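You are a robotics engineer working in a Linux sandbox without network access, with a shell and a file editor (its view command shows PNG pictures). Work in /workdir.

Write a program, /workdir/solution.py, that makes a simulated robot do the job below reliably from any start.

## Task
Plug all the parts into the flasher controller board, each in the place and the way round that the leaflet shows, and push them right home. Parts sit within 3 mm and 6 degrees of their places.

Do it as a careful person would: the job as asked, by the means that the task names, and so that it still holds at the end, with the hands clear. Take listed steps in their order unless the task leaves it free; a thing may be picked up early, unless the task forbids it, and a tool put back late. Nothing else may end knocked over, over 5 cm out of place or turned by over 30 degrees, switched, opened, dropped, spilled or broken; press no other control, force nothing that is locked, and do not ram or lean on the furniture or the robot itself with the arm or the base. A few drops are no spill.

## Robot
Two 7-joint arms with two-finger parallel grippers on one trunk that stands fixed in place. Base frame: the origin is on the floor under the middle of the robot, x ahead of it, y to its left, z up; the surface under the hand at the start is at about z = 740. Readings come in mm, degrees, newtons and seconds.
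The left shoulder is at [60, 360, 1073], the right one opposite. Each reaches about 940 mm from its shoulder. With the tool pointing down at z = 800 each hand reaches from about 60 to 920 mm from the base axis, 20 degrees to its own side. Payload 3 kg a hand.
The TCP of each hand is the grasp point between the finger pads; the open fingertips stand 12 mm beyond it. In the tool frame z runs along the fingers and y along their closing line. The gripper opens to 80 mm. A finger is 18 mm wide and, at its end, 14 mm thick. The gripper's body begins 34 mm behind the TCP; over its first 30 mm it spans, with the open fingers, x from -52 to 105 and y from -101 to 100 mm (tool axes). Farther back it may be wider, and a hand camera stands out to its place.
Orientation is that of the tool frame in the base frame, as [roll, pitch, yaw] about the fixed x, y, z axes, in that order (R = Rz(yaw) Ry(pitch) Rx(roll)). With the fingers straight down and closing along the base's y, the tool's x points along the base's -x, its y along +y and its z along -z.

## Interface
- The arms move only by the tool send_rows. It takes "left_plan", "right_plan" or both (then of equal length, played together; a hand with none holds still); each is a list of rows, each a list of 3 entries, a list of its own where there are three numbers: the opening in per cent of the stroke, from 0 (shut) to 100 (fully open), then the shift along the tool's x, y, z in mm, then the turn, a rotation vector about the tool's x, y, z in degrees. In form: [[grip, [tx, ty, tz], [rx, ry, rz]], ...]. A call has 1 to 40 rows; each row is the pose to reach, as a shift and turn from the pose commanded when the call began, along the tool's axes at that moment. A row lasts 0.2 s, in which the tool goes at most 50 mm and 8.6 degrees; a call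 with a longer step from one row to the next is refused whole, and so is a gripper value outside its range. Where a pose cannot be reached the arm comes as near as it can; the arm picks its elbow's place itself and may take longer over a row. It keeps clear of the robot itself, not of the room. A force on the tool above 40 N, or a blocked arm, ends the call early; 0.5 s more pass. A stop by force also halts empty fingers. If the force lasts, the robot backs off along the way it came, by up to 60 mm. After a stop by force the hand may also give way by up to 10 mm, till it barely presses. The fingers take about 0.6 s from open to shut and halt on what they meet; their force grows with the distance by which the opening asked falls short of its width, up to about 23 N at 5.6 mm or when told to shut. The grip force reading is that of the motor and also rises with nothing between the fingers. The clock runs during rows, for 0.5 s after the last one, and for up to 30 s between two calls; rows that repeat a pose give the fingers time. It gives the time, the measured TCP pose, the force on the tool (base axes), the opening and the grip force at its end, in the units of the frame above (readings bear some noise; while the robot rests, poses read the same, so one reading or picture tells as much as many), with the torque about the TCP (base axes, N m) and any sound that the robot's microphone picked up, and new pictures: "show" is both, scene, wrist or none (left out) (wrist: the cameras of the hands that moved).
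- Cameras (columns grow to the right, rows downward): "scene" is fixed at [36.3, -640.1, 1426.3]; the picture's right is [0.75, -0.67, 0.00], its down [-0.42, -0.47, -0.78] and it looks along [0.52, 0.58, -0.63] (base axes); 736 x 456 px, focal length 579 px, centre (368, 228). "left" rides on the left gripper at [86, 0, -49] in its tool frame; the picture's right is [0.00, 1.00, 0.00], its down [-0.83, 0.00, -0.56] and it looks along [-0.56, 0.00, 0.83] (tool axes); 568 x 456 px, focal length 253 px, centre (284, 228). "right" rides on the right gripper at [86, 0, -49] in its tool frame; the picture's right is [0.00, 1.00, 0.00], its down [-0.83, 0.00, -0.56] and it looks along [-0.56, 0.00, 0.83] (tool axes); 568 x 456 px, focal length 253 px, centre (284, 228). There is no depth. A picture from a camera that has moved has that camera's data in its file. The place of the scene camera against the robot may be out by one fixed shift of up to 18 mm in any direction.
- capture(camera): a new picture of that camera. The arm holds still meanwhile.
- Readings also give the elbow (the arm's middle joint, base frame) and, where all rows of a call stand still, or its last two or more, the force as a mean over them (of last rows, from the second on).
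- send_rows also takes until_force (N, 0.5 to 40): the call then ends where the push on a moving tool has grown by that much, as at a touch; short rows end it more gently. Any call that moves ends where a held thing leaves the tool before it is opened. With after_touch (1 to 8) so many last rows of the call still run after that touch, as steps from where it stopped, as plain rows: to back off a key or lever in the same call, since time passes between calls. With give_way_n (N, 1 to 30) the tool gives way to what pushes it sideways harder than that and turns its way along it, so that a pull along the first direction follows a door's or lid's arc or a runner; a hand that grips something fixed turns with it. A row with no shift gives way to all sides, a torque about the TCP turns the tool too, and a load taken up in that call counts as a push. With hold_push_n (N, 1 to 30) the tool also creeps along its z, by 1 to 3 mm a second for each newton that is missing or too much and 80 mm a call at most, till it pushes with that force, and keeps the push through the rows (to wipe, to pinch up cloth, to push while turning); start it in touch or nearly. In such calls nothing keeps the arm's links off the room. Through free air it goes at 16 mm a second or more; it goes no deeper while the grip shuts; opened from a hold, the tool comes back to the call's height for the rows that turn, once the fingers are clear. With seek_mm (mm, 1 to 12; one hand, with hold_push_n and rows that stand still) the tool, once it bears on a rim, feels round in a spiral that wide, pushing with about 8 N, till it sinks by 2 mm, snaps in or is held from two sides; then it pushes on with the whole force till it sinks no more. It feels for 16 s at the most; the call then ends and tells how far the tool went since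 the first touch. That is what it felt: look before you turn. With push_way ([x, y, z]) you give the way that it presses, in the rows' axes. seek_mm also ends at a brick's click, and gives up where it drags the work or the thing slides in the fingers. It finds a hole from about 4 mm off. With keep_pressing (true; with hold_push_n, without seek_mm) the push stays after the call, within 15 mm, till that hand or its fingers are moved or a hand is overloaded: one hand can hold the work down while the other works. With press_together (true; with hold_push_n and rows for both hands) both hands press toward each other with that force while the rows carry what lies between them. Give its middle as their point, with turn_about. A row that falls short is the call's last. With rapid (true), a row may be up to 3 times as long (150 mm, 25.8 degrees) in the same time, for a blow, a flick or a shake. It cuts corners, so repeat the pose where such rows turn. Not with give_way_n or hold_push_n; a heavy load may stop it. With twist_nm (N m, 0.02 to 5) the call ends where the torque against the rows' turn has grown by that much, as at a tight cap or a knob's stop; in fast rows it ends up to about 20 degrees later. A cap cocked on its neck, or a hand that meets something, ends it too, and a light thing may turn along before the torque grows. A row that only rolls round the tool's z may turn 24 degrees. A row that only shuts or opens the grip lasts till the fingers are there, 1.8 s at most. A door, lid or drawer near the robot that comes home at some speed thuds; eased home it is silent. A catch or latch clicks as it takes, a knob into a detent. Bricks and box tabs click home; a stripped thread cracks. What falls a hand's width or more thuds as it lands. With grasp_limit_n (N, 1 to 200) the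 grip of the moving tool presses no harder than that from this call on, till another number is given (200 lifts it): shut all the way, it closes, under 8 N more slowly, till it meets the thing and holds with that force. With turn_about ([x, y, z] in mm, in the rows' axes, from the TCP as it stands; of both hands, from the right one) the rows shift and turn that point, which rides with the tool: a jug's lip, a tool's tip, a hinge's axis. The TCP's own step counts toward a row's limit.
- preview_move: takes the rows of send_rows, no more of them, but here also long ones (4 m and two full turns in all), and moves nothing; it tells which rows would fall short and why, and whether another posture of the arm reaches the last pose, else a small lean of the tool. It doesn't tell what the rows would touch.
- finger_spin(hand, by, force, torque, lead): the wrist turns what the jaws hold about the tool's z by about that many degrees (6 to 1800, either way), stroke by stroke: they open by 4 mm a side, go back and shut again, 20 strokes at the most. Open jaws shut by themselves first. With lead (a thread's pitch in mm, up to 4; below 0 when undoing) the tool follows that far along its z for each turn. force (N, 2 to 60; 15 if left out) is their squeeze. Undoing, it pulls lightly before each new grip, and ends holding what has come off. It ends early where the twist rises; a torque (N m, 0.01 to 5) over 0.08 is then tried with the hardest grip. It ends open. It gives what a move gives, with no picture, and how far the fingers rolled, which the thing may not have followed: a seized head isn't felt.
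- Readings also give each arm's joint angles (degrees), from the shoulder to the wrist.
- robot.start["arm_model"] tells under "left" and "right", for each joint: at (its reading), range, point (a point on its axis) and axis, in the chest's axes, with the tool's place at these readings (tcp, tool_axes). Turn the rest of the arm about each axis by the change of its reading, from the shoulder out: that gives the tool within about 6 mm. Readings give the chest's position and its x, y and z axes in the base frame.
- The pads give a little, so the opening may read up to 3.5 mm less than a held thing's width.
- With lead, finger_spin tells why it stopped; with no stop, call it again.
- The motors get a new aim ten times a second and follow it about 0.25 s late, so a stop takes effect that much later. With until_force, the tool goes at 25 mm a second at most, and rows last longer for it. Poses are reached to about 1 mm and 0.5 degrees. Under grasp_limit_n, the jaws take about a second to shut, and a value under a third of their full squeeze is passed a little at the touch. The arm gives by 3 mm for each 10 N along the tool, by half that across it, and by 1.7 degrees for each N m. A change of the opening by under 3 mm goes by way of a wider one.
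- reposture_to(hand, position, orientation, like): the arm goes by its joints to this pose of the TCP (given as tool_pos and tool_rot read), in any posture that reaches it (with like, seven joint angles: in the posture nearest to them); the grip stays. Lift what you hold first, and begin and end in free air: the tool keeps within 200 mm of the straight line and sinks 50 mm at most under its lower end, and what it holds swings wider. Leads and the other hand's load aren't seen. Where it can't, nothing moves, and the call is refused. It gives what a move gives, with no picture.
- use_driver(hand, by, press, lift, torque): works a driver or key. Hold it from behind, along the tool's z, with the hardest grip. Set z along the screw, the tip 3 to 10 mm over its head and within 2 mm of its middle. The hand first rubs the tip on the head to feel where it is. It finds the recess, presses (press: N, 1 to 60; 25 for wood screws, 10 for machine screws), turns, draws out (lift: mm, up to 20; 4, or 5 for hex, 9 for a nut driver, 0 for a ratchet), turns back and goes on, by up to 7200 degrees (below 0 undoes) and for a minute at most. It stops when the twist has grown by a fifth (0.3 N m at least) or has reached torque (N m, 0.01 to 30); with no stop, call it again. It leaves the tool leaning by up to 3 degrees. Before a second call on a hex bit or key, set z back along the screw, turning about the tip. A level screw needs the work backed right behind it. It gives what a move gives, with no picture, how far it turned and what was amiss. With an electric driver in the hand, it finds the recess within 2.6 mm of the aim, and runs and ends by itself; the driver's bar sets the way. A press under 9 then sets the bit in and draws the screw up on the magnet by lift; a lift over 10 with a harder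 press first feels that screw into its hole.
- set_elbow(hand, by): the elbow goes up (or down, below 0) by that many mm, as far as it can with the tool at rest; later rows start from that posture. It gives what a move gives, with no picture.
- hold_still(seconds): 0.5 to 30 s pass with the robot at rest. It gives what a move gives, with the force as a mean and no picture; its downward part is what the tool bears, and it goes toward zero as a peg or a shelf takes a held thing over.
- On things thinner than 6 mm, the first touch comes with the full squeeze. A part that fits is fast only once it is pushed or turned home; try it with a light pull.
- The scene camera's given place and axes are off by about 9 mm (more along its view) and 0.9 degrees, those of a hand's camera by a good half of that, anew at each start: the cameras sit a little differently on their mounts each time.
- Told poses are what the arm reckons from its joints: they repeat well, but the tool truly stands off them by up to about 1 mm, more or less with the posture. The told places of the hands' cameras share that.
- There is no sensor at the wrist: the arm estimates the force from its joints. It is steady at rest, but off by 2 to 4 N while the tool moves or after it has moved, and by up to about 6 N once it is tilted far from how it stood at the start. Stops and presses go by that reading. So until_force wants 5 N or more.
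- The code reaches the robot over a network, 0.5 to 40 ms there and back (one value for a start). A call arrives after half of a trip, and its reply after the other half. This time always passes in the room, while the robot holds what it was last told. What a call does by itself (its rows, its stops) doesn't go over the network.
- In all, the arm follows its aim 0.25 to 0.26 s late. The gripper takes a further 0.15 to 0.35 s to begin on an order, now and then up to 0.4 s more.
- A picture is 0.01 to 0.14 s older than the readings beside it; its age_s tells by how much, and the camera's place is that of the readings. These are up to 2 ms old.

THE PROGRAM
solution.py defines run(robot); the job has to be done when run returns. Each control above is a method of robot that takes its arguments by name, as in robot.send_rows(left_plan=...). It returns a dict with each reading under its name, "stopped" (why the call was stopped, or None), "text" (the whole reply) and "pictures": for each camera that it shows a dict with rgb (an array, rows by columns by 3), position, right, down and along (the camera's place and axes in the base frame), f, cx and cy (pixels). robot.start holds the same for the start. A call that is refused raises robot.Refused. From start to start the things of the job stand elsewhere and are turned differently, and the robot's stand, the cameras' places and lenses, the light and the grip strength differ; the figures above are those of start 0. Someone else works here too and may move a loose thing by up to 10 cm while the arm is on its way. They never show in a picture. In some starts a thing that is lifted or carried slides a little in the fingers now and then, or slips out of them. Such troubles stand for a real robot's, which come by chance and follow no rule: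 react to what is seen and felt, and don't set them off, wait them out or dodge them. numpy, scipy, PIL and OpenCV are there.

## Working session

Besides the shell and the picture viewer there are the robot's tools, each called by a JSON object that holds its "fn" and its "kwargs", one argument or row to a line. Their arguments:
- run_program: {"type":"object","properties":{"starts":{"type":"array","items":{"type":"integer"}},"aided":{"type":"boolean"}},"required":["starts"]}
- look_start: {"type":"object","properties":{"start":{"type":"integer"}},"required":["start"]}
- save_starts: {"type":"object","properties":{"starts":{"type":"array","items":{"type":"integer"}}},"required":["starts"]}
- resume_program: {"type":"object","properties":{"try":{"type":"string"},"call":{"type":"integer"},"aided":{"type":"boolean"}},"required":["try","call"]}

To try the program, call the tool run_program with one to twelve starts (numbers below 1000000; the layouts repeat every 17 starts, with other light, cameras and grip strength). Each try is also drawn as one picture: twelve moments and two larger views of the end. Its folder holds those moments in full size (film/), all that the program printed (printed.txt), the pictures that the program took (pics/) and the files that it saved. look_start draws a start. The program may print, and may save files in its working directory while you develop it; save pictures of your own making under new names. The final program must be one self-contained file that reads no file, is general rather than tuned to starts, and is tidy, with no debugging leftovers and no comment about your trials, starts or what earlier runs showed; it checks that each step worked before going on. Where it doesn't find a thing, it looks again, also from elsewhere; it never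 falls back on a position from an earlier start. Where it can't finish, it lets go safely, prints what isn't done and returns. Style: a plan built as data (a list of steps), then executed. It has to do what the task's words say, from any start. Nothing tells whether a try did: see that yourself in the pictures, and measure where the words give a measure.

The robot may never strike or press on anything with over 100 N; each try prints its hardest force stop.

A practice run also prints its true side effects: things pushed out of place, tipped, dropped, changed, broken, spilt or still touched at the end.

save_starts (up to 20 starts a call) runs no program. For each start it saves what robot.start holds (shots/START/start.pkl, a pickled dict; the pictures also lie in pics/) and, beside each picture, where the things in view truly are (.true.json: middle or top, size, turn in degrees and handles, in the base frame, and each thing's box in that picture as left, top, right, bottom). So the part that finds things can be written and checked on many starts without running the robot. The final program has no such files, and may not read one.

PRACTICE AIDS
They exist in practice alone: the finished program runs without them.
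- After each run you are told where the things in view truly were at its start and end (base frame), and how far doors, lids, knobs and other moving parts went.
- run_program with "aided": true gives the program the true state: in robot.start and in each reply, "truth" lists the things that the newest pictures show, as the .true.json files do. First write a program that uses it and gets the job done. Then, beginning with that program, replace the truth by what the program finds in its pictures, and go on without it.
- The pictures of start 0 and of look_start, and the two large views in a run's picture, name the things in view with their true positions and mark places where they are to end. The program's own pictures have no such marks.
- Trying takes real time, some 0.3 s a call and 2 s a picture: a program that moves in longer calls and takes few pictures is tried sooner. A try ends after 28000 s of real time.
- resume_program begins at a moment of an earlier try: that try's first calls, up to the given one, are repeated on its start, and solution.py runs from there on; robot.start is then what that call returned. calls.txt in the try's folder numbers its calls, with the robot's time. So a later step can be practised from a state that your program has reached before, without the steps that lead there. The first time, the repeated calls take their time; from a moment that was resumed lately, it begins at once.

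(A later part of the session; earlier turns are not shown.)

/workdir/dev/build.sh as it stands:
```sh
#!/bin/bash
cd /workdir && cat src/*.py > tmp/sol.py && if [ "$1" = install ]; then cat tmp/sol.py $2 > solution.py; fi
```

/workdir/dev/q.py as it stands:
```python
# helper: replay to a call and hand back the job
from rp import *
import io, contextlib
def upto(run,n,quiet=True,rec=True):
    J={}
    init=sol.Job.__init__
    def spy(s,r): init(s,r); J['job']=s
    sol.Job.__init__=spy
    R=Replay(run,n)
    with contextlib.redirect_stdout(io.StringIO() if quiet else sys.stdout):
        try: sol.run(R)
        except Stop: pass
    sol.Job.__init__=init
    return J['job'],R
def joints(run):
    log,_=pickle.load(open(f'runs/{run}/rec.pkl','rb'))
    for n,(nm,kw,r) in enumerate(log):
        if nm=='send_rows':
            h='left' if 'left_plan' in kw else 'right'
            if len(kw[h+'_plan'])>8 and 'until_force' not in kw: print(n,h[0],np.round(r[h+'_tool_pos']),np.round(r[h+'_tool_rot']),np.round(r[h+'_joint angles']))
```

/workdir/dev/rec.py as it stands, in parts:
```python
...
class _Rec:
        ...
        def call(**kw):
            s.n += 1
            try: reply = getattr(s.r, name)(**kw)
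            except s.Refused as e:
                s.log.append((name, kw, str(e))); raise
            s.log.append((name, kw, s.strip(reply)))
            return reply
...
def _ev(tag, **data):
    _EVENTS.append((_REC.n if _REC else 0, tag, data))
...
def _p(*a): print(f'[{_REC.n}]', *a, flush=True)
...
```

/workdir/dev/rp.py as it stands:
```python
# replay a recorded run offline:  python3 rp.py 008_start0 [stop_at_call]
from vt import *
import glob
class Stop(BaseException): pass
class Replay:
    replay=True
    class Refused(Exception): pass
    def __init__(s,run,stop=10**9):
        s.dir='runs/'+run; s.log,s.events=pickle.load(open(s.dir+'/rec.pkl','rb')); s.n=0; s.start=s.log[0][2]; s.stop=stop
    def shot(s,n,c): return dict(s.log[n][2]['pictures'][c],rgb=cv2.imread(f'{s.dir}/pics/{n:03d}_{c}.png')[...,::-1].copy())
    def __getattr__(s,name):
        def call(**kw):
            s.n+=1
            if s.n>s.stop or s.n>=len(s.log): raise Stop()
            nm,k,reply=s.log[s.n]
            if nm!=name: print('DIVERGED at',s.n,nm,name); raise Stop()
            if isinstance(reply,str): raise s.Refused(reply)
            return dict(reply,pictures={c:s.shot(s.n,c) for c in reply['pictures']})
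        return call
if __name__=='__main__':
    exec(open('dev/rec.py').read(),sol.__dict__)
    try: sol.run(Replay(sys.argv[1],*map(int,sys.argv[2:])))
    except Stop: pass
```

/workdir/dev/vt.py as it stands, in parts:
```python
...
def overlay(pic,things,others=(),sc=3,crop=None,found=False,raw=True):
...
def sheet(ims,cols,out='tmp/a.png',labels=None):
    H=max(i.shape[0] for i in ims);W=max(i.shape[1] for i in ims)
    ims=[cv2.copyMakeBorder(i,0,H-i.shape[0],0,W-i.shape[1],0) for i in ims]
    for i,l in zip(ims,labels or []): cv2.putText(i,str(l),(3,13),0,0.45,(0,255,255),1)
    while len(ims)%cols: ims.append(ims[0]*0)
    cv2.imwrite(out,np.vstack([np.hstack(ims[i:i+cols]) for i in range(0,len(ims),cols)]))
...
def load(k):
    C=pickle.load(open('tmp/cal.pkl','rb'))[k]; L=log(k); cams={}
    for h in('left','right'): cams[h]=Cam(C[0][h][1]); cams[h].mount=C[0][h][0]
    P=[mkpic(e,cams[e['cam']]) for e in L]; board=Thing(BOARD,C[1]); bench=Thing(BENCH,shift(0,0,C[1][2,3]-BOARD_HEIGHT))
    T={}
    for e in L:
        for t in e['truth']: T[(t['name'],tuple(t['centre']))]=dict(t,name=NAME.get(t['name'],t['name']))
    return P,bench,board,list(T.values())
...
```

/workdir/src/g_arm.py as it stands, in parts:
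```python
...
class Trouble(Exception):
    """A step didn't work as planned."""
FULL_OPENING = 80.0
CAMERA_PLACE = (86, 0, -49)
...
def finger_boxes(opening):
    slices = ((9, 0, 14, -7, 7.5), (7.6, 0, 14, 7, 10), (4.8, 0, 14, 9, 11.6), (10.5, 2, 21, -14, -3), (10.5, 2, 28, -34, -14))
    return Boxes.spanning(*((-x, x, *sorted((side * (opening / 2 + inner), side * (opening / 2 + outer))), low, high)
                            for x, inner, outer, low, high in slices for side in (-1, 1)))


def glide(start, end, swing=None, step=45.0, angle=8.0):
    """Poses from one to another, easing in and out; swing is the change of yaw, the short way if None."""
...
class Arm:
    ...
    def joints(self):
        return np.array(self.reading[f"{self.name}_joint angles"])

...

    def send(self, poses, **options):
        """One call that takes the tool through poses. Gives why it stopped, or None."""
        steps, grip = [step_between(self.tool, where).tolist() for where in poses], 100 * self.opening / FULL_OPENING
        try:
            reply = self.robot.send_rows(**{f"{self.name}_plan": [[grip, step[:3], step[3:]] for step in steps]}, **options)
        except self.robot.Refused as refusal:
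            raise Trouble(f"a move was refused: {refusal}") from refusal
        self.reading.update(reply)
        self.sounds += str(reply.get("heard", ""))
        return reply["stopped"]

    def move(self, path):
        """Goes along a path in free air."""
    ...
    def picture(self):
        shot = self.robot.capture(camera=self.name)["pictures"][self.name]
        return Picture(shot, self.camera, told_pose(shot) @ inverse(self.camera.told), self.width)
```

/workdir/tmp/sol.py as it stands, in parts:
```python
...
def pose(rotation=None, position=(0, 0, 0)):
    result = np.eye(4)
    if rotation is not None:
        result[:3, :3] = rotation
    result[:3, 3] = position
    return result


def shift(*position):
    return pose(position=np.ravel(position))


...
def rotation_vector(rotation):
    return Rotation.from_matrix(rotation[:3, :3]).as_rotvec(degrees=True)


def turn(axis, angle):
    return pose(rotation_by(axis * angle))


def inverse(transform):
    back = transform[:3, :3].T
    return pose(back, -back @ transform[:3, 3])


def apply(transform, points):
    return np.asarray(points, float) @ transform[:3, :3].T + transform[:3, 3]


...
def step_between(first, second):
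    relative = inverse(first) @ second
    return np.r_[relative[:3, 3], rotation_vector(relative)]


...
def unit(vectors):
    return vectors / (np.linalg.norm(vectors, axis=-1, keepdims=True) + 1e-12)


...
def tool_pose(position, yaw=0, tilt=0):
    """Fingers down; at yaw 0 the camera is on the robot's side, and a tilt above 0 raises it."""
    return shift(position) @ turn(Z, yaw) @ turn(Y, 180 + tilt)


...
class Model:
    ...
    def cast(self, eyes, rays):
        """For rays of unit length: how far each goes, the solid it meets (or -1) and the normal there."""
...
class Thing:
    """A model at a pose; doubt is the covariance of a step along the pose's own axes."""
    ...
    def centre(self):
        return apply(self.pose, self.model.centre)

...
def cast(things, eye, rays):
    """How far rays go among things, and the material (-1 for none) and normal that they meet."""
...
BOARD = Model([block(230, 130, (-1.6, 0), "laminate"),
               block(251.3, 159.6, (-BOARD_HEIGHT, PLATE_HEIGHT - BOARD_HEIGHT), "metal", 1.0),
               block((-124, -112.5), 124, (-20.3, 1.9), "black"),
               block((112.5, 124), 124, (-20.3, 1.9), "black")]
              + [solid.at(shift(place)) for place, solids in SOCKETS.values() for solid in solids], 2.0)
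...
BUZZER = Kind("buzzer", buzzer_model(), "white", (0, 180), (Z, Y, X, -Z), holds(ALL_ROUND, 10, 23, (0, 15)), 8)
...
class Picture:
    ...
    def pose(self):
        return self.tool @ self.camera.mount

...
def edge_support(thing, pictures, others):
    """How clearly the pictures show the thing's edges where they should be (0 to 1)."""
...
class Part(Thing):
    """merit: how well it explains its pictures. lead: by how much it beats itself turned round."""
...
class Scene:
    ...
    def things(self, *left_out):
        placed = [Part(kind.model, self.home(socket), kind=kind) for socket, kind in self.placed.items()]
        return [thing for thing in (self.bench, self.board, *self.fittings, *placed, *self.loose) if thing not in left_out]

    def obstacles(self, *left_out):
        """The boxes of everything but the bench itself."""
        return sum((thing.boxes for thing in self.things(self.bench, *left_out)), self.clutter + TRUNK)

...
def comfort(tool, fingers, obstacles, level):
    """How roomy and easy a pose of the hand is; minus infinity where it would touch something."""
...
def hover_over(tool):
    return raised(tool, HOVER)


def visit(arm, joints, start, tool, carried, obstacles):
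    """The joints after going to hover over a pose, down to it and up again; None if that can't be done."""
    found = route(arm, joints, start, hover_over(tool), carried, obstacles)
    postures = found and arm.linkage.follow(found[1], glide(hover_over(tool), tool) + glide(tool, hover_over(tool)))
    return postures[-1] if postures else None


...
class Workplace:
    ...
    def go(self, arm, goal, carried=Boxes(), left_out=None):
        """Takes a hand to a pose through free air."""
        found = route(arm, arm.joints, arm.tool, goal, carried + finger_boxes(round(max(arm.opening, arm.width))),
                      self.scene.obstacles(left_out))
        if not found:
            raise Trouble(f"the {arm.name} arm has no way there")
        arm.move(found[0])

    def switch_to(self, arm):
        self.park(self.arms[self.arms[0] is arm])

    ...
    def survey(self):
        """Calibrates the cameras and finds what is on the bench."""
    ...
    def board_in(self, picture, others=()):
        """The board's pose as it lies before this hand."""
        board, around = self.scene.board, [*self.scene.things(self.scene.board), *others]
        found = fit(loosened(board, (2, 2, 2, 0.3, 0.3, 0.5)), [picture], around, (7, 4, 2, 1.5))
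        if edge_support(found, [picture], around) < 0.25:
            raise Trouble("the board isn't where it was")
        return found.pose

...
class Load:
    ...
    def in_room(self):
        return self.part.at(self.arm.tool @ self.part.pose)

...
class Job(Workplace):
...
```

```bash
cd /workdir/dev; cat > ins.py <<'E'
# insertion errors: seated tool pose minus aimed pose, base axes
import sys,pickle,numpy as np
from scipy.spatial.transform import Rotation as R
np.set_printoptions(suppress=True,precision=1,linewidth=170)
for run in sys.argv[1:]:
    log,ev=pickle.load(open(f'/workdir/runs/{run}/rec.pkl','rb')); print(run)
    for n,(nm,kw,r) in enumerate(log):
        if 'seek_mm' in kw:
            h='left' if 'left_plan' in kw else 'right'
            b=[k for k in range(n-1) if log[k][0]=='send_rows'][-1]; f=log[n-1]
            if 'until_force' not in f[1]: continue
            R0=R.from_euler('xyz',log[b][2][h+'_tool_rot'],degrees=True); aim=log[b][2][h+'_tool_pos']+R0.apply(f[1][h+'_plan'][-1][1])+[0,0,1]
            s=[e for e in ev if e[1]=='choose' and e[0]<=n][-1][2]['socket']
            print(f'{n:4d} {s:8s} touch',np.array(f[2][h+'_tool_pos'])-aim,'seated',np.array(r[h+'_tool_pos'])-aim,'F',r[h+'_wrist_force'],f"{r['time_s']-f[2]['time_s']:.1f}s",r.get('heard'))
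E
python3 ins.py 009_start0 009_start1 009_start2
```

```text
009_start0
  47 12 V IN  touch [0.6 0.3 8.2] seated [-0.1 -1.7  0.2] F [0.4, 0.0, 0.1] 4.2s snap
  67 LAMP 1   touch [-0.  -0.2  6.5] seated [-0.  -1.1  0.1] F [-1.2, 1.0, 0.0] 6.0s snap
  86 LAMP 2   touch [-0.  -0.1  7.8] seated [-0.4 -0.4 -0.9] F [-1.0, -0.6, 1.1] 3.6s snap
 107 LAMP 3   touch [-0.5 -0.1  6.9] seated [-0.7 -1.2  0.4] F [0.5, -1.2, -0.1] 7.3s snap
 127 TIMER    touch [-0.1 -0.3  8.2] seated [ 0.  -1.6  0.7] F [-0.4, 0.6, 2.9] 6.5s snap
 147 RELAY 1  touch [ 0.3 -0.1  4.4] seated [-0.1  0.4 -0.7] F [0.3, -0.8, 0.2] 6.1s snap
 166 RELAY 2  touch [-0.2 -0.9  4.7] seated [ 0.9 -1.5 -0.5] F [-0.9, -1.2, -0.4] 7.5s snap
 185 RELAY 3  touch [ 0.3 -0.3 10.6] seated [-0.3  2.5  0. ] F [0.6, -2.9, -1.8] 6.6s snap
 236 BUZZER   touch [-0.5 -0.1  8.4] seated [-4.7  1.9  0.1] F [-1.7, 0.2, 4.3] 8.1s None
 321 FUSE 3   touch [ 0.7 -0.6  7.3] seated [-0.1 -1.4 -0.1] F [0.8, -0.6, -0.3] 3.8s snap
 361 FUSE 2   touch [0.4 0.2 6.3] seated [ 0.9 -2.3 -1.5] F [-0.3, 0.6, 0.1] 5.3s snap
 413 FUSE 1   touch [-0.4 -0.2  4.8] seated [ 0.1  0.1 -1. ] F [1.7, 0.3, -1.7] 4.8s snap
009_start1
  45 12 V IN  touch [-0.1  0.4  7. ] seated [-0.   1.9 -0.1] F [-0.9, -0.9, 1.0] 4.7s snap
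  66 LAMP 1   touch [ 0.2 -0.2  4.5] seated [-0.1 -0.6 -0.8] F [-2.0, -0.9, 0.8] 7.1s snap
 109 LAMP 2   touch [ 0.6 -0.6  6.2] seated [ 0.  -0.1 -0.6] F [-1.5, 1.2, 4.4] 3.6s snap
 127 LAMP 3   touch [ 0.  -0.7  5.6] seated [ 0.1 -0.7 -0.2] F [-1.4, -0.4, 0.1] 6.0s snap
 148 TIMER    touch [0.2 1.2 7.1] seated [0.1 1.3 0.9] F [-2.7, -0.2, 4.8] 3.8s snap
 169 RELAY 1  touch [0.4 0.6 9.4] seated [-0.   0.4 -0.5] F [0.1, -0.1, 0.3] 2.9s snap
 190 RELAY 2  touch [ 0.6 -0.3 11.4] seated [-0.1  2.1  0.3] F [-1.1, -1.2, -1.0] 4.7s snap
 208 RELAY 3  touch [ 0.3  0.6 10.9] seated [-0.3  3.   0. ] F [0.0, 1.6, 1.9] 4.5s snap
 228 RATE     touch [0.5 0.4 9.8] seated [-0.8 -0.   1.4] F [-0.8, -0.9, 0.7] 3.4s snap
 247 BUZZER   touch [ 0.5 -0.1  8.5] seated [0.5 1.2 8.3] F [-1.5, -0.6, 3.5] 6.5s None
 256 BUZZER   touch [0.  0.7 8.5] seated [3.5 0.6 0.7] F [-0.2, 0.5, 0.3] 7.7s snap
 295 FUSE 3   touch [ 0.4 -0.3  5.6] seated [ 0.  -0.5  0.5] F [-2.7, 2.2, 3.8] 3.5s snap
 333 FUSE 2   touch [0.6 0.4 4.7] seated [0.1 0.3 0.3] F [-2.1, -0.8, 3.8] 4.3s snap
 372 FUSE 1   touch [-0.2  0.2  4.1] seated [-1.   0.1  0.1] F [1.3, -1.1, 1.3] 2.7s snap
009_start2
  48 12 V IN  touch [ 1.  -0.3  6.6] seated [ 1.5 -0.6  0.2] F [-0.8, -0.9, 2.9] 5.9s snap
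  70 LAMP 1   touch [0.3 0.2 5.7] seated [ 0.3  0.1 -0. ] F [-0.6, -0.5, 2.3] 7.1s snap
  90 LAMP 2   touch [-0.  -0.2  5.2] seated [-0.  -0.2 -0.1] F [1.2, -0.9, 1.5] 5.2s snap
 109 LAMP 3   touch [-0.1  0.2  5.7] seated [ 0.1 -0.3  0.1] F [1.4, -0.2, 1.1] 5.9s snap
 130 TIMER    touch [ 0.3 -0.3  8.3] seated [-0.1 -0.7  1.2] F [-2.3, -1.2, 2.8] 5.2s snap
```

```bash
cd /workdir/dev; cat > d1.py <<'E'
from q import *
run=sys.argv[1]
ims=[];labs=[]
of=sol.find_parts
import hashlib
def cached(kinds,pictures,others,wanted):
    f=f'tmp/cache_{run}_{len(pictures)}_{len(kinds)}.pkl'
    if len(pictures)>5 and os.path.exists(f): return [Part(KIND[n].model,w,d,KIND[n],m,l) for n,w,d,m,l in pickle.load(open(f,'rb'))]
    r=of(kinds,pictures,others,wanted)
    if len(pictures)>5: pickle.dump([(p.kind.name,p.pose,p.doubt,p.merit,p.lead) for p in r],open(f,'wb'))
    return r
sol.find_parts=cached
ol=sol.Job.look_at_load
def spy(s):
    before=s.load.part.pose; pic=ol(s); R=s.arms[0].robot; L=s.load
    t=[t for t in R.log[R.n][2]['truth'] if np.linalg.norm(np.array(t['centre'])-L.in_room.centre)<10]
    tool=pic.tool; loc=lambda p:apply(inverse(tool),p)
    B=s.board_in(pic,[L.in_room]); c=L.part.model.centre; below=tool[:3,3]-60*Z
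    sys.stderr.write(f"{R.n} {L.arm.name[0]} {L.part.kind.name:12s} prior {apply(before,c).round(1)} fit {apply(L.part.pose,c).round(1)} rot {rotation_vector(L.part.pose@inverse(before)).round(1)} true {loc(t[0]['centre']).round(1) if t else None} board {(loc(apply(B@inverse(s.scene.board.pose),below))-loc(below)).round(1)} sup {edge_support(L.in_room,[pic],s.scene.things()):.2f}\n")
    im=overlay(pic,[L.in_room,Thing(BOARD,B)],s.scene.things(s.scene.board),sc=3,crop=(214,190,354,370)); ims.append(im); labs.append(R.n)
    return pic
sol.Job.look_at_load=spy
job,R=upto(run,int(sys.argv[2]))
for a in job.arms: print(step_between(NOM,a.camera.mount))
print(job.scene.board.pose[:3,3])
sheet(ims[:8],4,labels=labs)
E
timeout 550 python3 d1.py 009_start0 240
```

```text
[ WARN:0@4.108] global loadsave.cpp:275 findDecoder imread_('runs/009_start0/pics/007_left.png'): can't open/read file: check file path/integrity
Traceback (most recent call last):
  File "/workdir/dev/d1.py", line 23, in <module>
    job,R=upto(run,int(sys.argv[2]))
          ~~~~^^^^^^^^^^^^^^^^^^^^^^
  File "/workdir/dev/q.py", line 11, in upto
    try: sol.run(R)
         ~~~~~~~^^^
  File "/workdir/tmp/sol.py", line 1835, in run
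    job.survey()
    ~~~~~~~~~~^^
  File "/workdir/tmp/sol.py", line 1605, in survey
    pictures = self.first_look() + self.tour()
                                   ~~~~~~~~~^^
  File "/workdir/tmp/sol.py", line 1599, in tour
    pictures += self.pictures_from(arm, [camera_at(middle + (ahead, aside * arm.side, height), yaw * arm.side, tilt)
  File "/workdir/tmp/sol.py", line 1576, in pictures_from
    yield arm.picture()
          ~~~~~~~~~~~^^
  File "/workdir/tmp/sol.py", line 1238, in picture
    shot = self.robot.capture(camera=self.name)["pictures"][self.name]
           ~~~~~~~~~~~~~~~~~~^^^^^^^^^^^^^^^^^^
  File "/workdir/dev/rp.py", line 18, in call
    return dict(reply,pictures={c:s.shot(s.n,c) for c in reply['pictures']})
                                  ~~~~~~^^^^^^^
  File "/workdir/dev/rp.py", line 10, in shot
    def shot(s,n,c): return dict(s.log[n][2]['pictures'][c],rgb=cv2.imread(f'{s.dir}/pics/{n:03d}_{c}.png')[...,::-1].copy())
                                                                ~~~~~~~~~~~~~~~~~~~~~~~~~~~~~~~~~~~~~~~~~~~^^^^^^^^^^
TypeError: 'NoneType' object is not subscriptable
```

```bash
cd /workdir; ls runs/009_start0/pics | tr '\n' ' '; echo; grep capture runs/009_start0/calls.txt | cut -d' ' -f1 | tr '\n' ' '
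```

```text
000_left.json 000_left.png 000_right.json 000_right.png 000_scene.json 000_scene.png 002_left.json 002_left.png 004_right.json 004_right.png 008_left.json 008_left.png 010_left.json 010_left.png 013_left.json 013_left.png 015_left.json 015_left.png 017_left.json 017_left.png 020_left.json 020_left.png 024_right.json 024_right.png 026_right.json 026_right.png 028_right.json 028_right.png 031_right.json 031_right.png 033_right.json 033_right.png 035_right.json 035_right.png 038_right.json 038_right.png 049_right.json 049_right.png 060_right.json 060_right.png 062_right.json 062_right.png 073_right.json 073_right.png 084_right.json 084_right.png 088_left.json 088_left.png 098_left.json 098_left.png 106_left.json 106_left.png 110_right.json 110_right.png 120_right.json 120_right.png 131_right.json 131_right.png 133_right.json 133_right.png 143_right.json 143_right.png 153_right.json 153_right.png 157_left.json 157_left.png 166_left.json 166_left.png 176_left.json 176_left.png 178_left.json 178_left.png 187_left.json 187_left.png 197_left.json 197_left.png 199_left.json 199_left.png 208_left.json 208_left.png 218_left.json 218_left.png 222_left.json 222_left.png 228_left.json 228_left.png 236_left.json 236_left.png 242_left.json 242_left.png 250_left.json 250_left.png 254_right.json 254_right.png 263_right.json 263_right.png 273_right.json 273_right.png 275_right.json 275_right.png 286_right.json 286_right.png 293_right.json 293_right.png 304_right.json 304_right.png 313_right.json 313_right.png 320_right.json 320_right.png 327_right.json 327_right.png 336_right.json 336_right.png 344_right.json 344_right.png 354_right.json 354_right.png 363_right.json 363_right.png 365_right.json 365_right.png 377_right.json 377_right.png 385_right.json 385_right.png 396_right.json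 396_right.png 405_right.json 405_right.png 409_left.json 409_left.png 420_left.json 420_left.png 427_left.json 427_left.png 437_left.json 437_left.png 439_left.json 439_left.png 450_left.json 450_left.png 459_left.json 459_left.png 
2 4 7 9 11 13 15 17 20 22 24 26 28 30 32 41 50 52 61 70 73 82 89 92 101 110 112 121 130 133 141 150 152 160 169 171 179 188 191 197 204 210 218 221 230 239 241 251 258 268 276 283 290 298 306 315 324 326 337 345 355 364 368 378 385 395 397 407 416 
```

```bash
cd /workdir/dev; python3 - <<'E'
s=open('rp.py').read()
s=s.replace("s.stop=stop\n","s.stop=stop\n        s.files=dict(zip([n for n,e in enumerate(s.log) if e[0]=='capture'],sorted((f for f in glob.glob(s.dir+'/pics/*.png') if '/000_' not in f),key=lambda f:int(f.split('/')[-1].split('_')[0]))))\n")
s=s.replace("cv2.imread(f'{s.dir}/pics/{n:03d}_{c}.png')","cv2.imread(s.files[n])")
open('rp.py','w').write(s)
E
timeout 570 python3 d1.py 009_start0 240
```

```text
[ 0.42  1.04 -2.73  0.57 -0.05 -0.84]
[-0.3   0.63 -1.64  0.09  0.59 -0.17]
[533.32 -79.8  766.9 ]41 r orange plug  prior [ 0.1  0.1 12.2] fit [ 0.5  0.1 11.2] rot [ 0.4  0.7 -0.2] true [ 1.   0.  12.1] board [-0.6  0.1 -0.2] sup 0.20
61 r green plug   prior [-0.   0.1 14.3] fit [ 1.3  0.1 13.8] rot [ 0.1  0.7 -0.2] true [ 1.6  0.6 14.7] board [-0.5 -0.1  0.1] sup 0.25
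82 l green plug   prior [ 0.  -0.2 12. ] fit [ 0.1 -0.1 11.7] rot [-0.1  0.1  0.2] true [ 0.1 -0.  12.3] board [ 0.   0.2 -0.5] sup 0.43
101 r green plug   prior [ 0.1  0.2 13.1] fit [ 1.1  0.2 12.4] rot [-0.1  1.5  0. ] true [ 1.   0.8 13.3] board [ 0.2 -0.1  0.3] sup 0.30
121 r timer card   prior [ 2.   0.  13.3] fit [ 3.2 -0.3 12.6] rot [1.3 0.3 0.3] true [ 4.3  0.5 13.3] board [-0.6  0.   0.3] sup 0.37
141 l relay        prior [ 0.1 -0.  14.6] fit [ 0.4  0.  14.3] rot [ 0.2  0.2 -0. ] true [ 1.   0.5 15.3] board [-0.1 -0.  -0.2] sup 0.43
160 l relay        prior [-0.2  0.  14.4] fit [-0.1  0.1 13.9] rot [-0.1  0.1  0.2] true [ 0.4 -0.3 14.4] board [ 0.5 -0.  -0. ] sup 0.57
179 l relay        prior [ 0.  -0.  14.5] fit [-0.9  0.  14.1] rot [ 0.3 -1.3 -0.3] true [-0.3  0.1 14.6] board [ 0.8 -0.1  0.1] sup 0.40
197 l knob         prior [-0.2 -0.   5. ] fit [ 0.9 -0.6  3.6] rot [-2.4  1.1  0. ] true [ 0.6 -0.7  5.3] board [-1.7 -0.9  0.5] sup 0.52
210 l knob         prior [0.1 0.  7.1] fit [0.1 0.2 7. ] rot [ 0.4  0.5 -0. ] true [0.2 0.5 8.1] board [ 0.6 -0.2 -0.2] sup 0.42
230 r buzzer       prior [ 0.5 -0.  11.3] fit [ 1.8 -0.1 10.7] rot [ 0.1 -0.3 -0. ] true [ 1.3 -0.8 11.9] board [-0.2  0.4 -0.1] sup 0.23
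```

View /workdir/tmp/a.png

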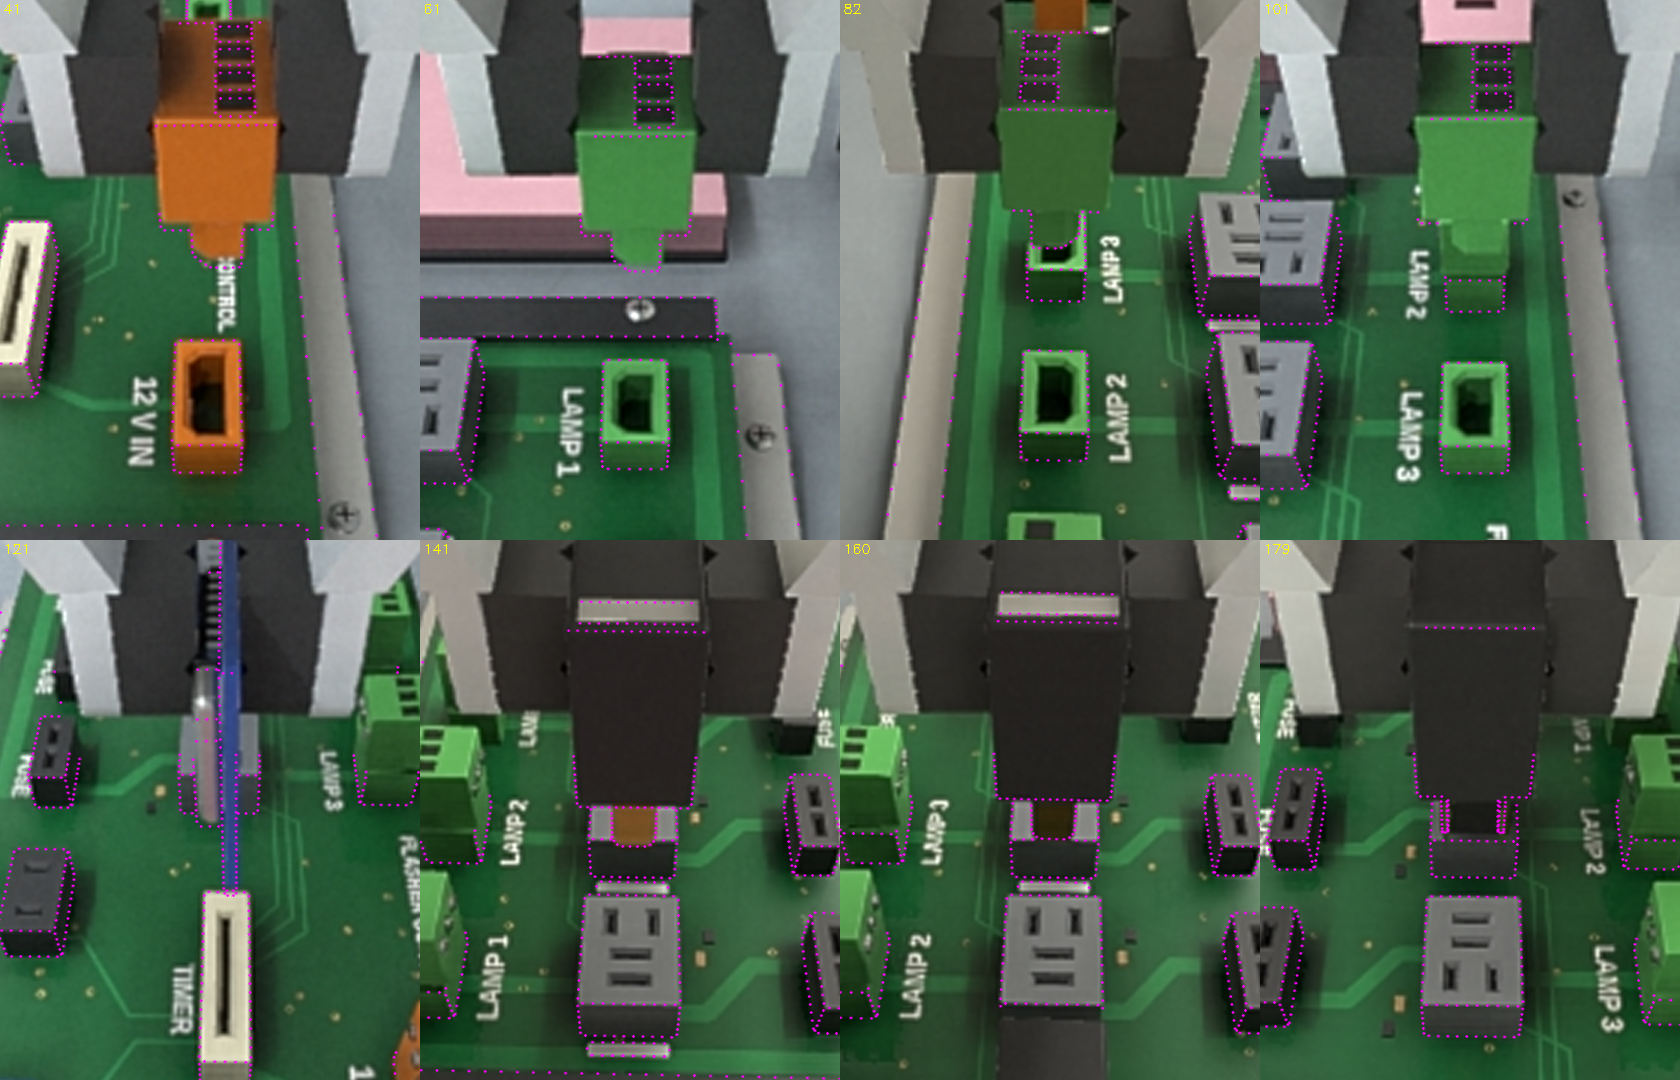

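```bash
cd /workdir; python3 dev/show.py 005_start0 tmp/a.png 4 3 45:214,120,354,280 46:214,80,354,240 48:214,80,354,240 52:214,80,354,240 49:214,130,354,290 50:214,130,354,290 51:214,130,354,290 54:214,130,354,290; cat dev/show.py
```

```text
import sys, pickle, cv2, numpy as np
# show.py run out cols scale idx[:x0,y0,x1,y1]...   (pictures turned upright)
L=pickle.load(open(f'runs/{sys.argv[1]}/log.pkl','rb'))
out,cols,sc=sys.argv[2],int(sys.argv[3]),float(sys.argv[4])
ims=[]
for a in sys.argv[5:]:
    crop=None
    if ':' in a: a,c=a.split(':'); crop=list(map(int,c.split(',')))
    e=L[int(a)]; im=e['pic']['rgb'][...,::-1]
    if crop: im=im[crop[1]:crop[3],crop[0]:crop[2]]
    if e['cam']!='scene': im=im[::-1,::-1]
    im=cv2.resize(im,None,fx=sc,fy=sc,interpolation=cv2.INTER_CUBIC if sc>1 else cv2.INTER_AREA)
    cv2.putText(im,f"{a} {e['tag']}",(4,14),0,0.5,(0,255,255),1); ims.append(im)
H=max(i.shape[0] for i in ims);W=max(i.shape[1] for i in ims)
ims=[cv2.copyMakeBorder(i,0,H-i.shape[0],0,W-i.shape[1],0) for i in ims]
while len(ims)%cols: ims.append(ims[0]*0)
cv2.imwrite(out,np.vstack([np.hstack(ims[i:i+cols]) for i in range(0,len(ims),cols)]))
```

View /workdir/tmp/a.png

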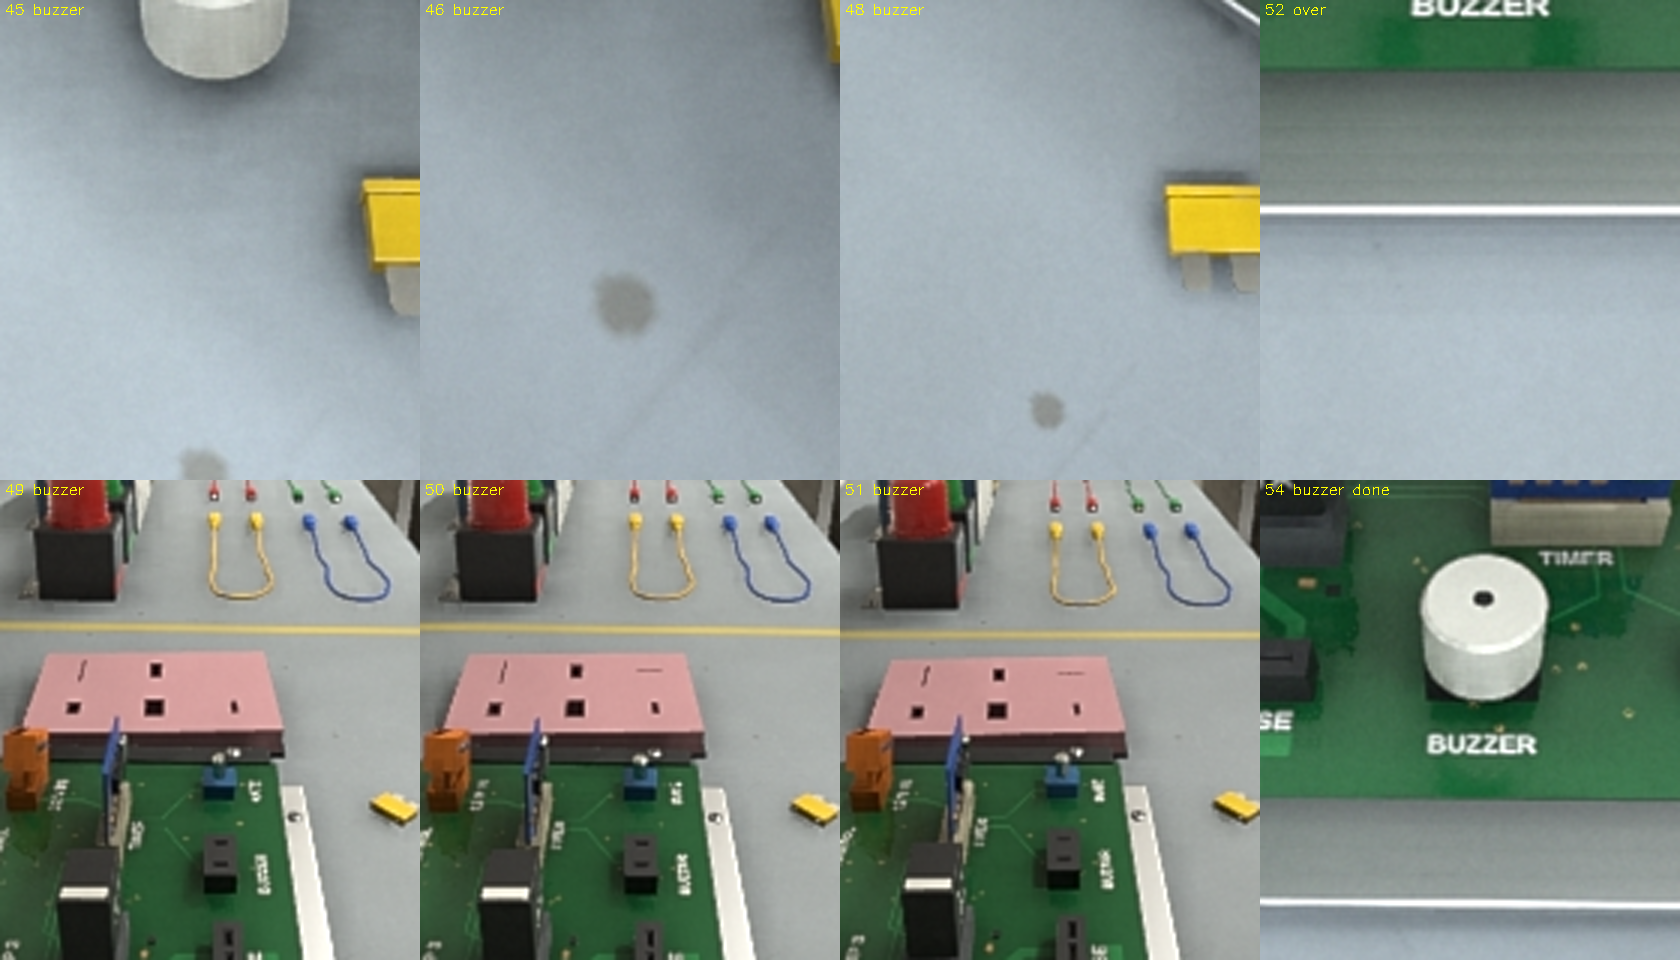

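```bash
cd /workdir; python3 - <<'E'
p='/workdir/src/g_arm.py'; s=open(p).read()
s=s.replace('''    def send(self, poses, **options):
        """One call that takes the tool through poses. Gives why it stopped, or None."""
        steps, grip = [step_between(self.tool, where).tolist() for where in poses], 100 * self.opening / FULL_OPENING
        try:
            reply = self.robot.send_rows(**{f"{self.name}_plan": [[grip, step[:3], step[3:]] for step in steps]}, **options)
        except self.robot.Refused as refusal:
            raise Trouble(f"a move was refused: {refusal}") from refusal
        self.reading.update(reply)
        self.sounds += str(reply.get("heard", ""))
        return reply["stopped"]
''','''    def call(self, control, **arguments):
        """One call of the robot's. Gives why it stopped, or None."""
        try:
            reply = control(**arguments)
        except self.robot.Refused as refusal:
            raise Trouble(f"a move was refused: {refusal}") from refusal
        self.reading.update(reply)
        self.sounds += str(reply.get("heard", ""))
        return reply["stopped"]

    def send(self, poses, **options):
        """Takes the tool through poses in one call."""
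        steps, grip = [step_between(self.tool, where).tolist() for where in poses], 100 * self.opening / FULL_OPENING
        return self.call(self.robot.send_rows, **{f"{self.name}_plan": [[grip, step[:3], step[3:]] for step in steps]}, **options)

    def raise_elbow(self):
        """Takes back the sideways drift of the elbow that builds up from move to move."""
        self.call(self.robot.set_elbow, hand=self.name, by=300)
''')
open(p,'w').write(s)
E
cat > dev/x1.py <<'E'

def _peek(robot):
    job=Job(robot); job.survey(); sc=job.scene
    part=[p for p in sc.loose if p.kind is BUZZER][0]; level=sc.bench.pose[2,3]; obs=sc.obstacles(); n=0
    _ev('buzzer',pose=part.pose)
    arm=job.arms[int(part.centre[1]<0)]; job.switch_to(arm)
    for yaw,(tilt,h,back) in zip(range(-150*arm.side,130*arm.side,20*arm.side),itertools.cycle([(-30,28,0),(-30,40,0),(-15,22,25)])):
        tool=shift(*part.centre[:2],level+h)@turn(Z,yaw)@shift(-back,0,0)@tool_pose((0,0,0),0,tilt)
        if comfort(tool,finger_boxes(80),obs,level)<2: continue
        eye=apply(tool,CAMERA_PLACE); foot=np.r_[part.centre[:2],level+1]
        if cast(sc.things(part),eye,unit(foot-eye)[None])[0][0]<np.linalg.norm(foot-eye): continue
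        if visit(arm,arm.joints,arm.tool,tool,finger_boxes(80),obs) is None: continue
        job.go(arm,hover_over(tool)); arm.move(glide(arm.tool,tool,step=20)); arm.picture(); arm.move(glide(arm.tool,hover_over(tool),step=20)); n+=1
        _p(yaw,tilt,h,arm.joints.round())
    job.go(arm,tool_pose((450,150*arm.side,950))); t=arm.reading['time_s']; T=arm.tool; _p(arm.joints.round())
    arm.raise_elbow(); _p(arm.joints.round(),arm.reading['time_s']-t,step_between(T,arm.tool),arm.reading['text'][-200:])
_run=_peek
E
dev/build.sh install "dev/rec.py dev/x1.py"
```

```text
(no output)
```

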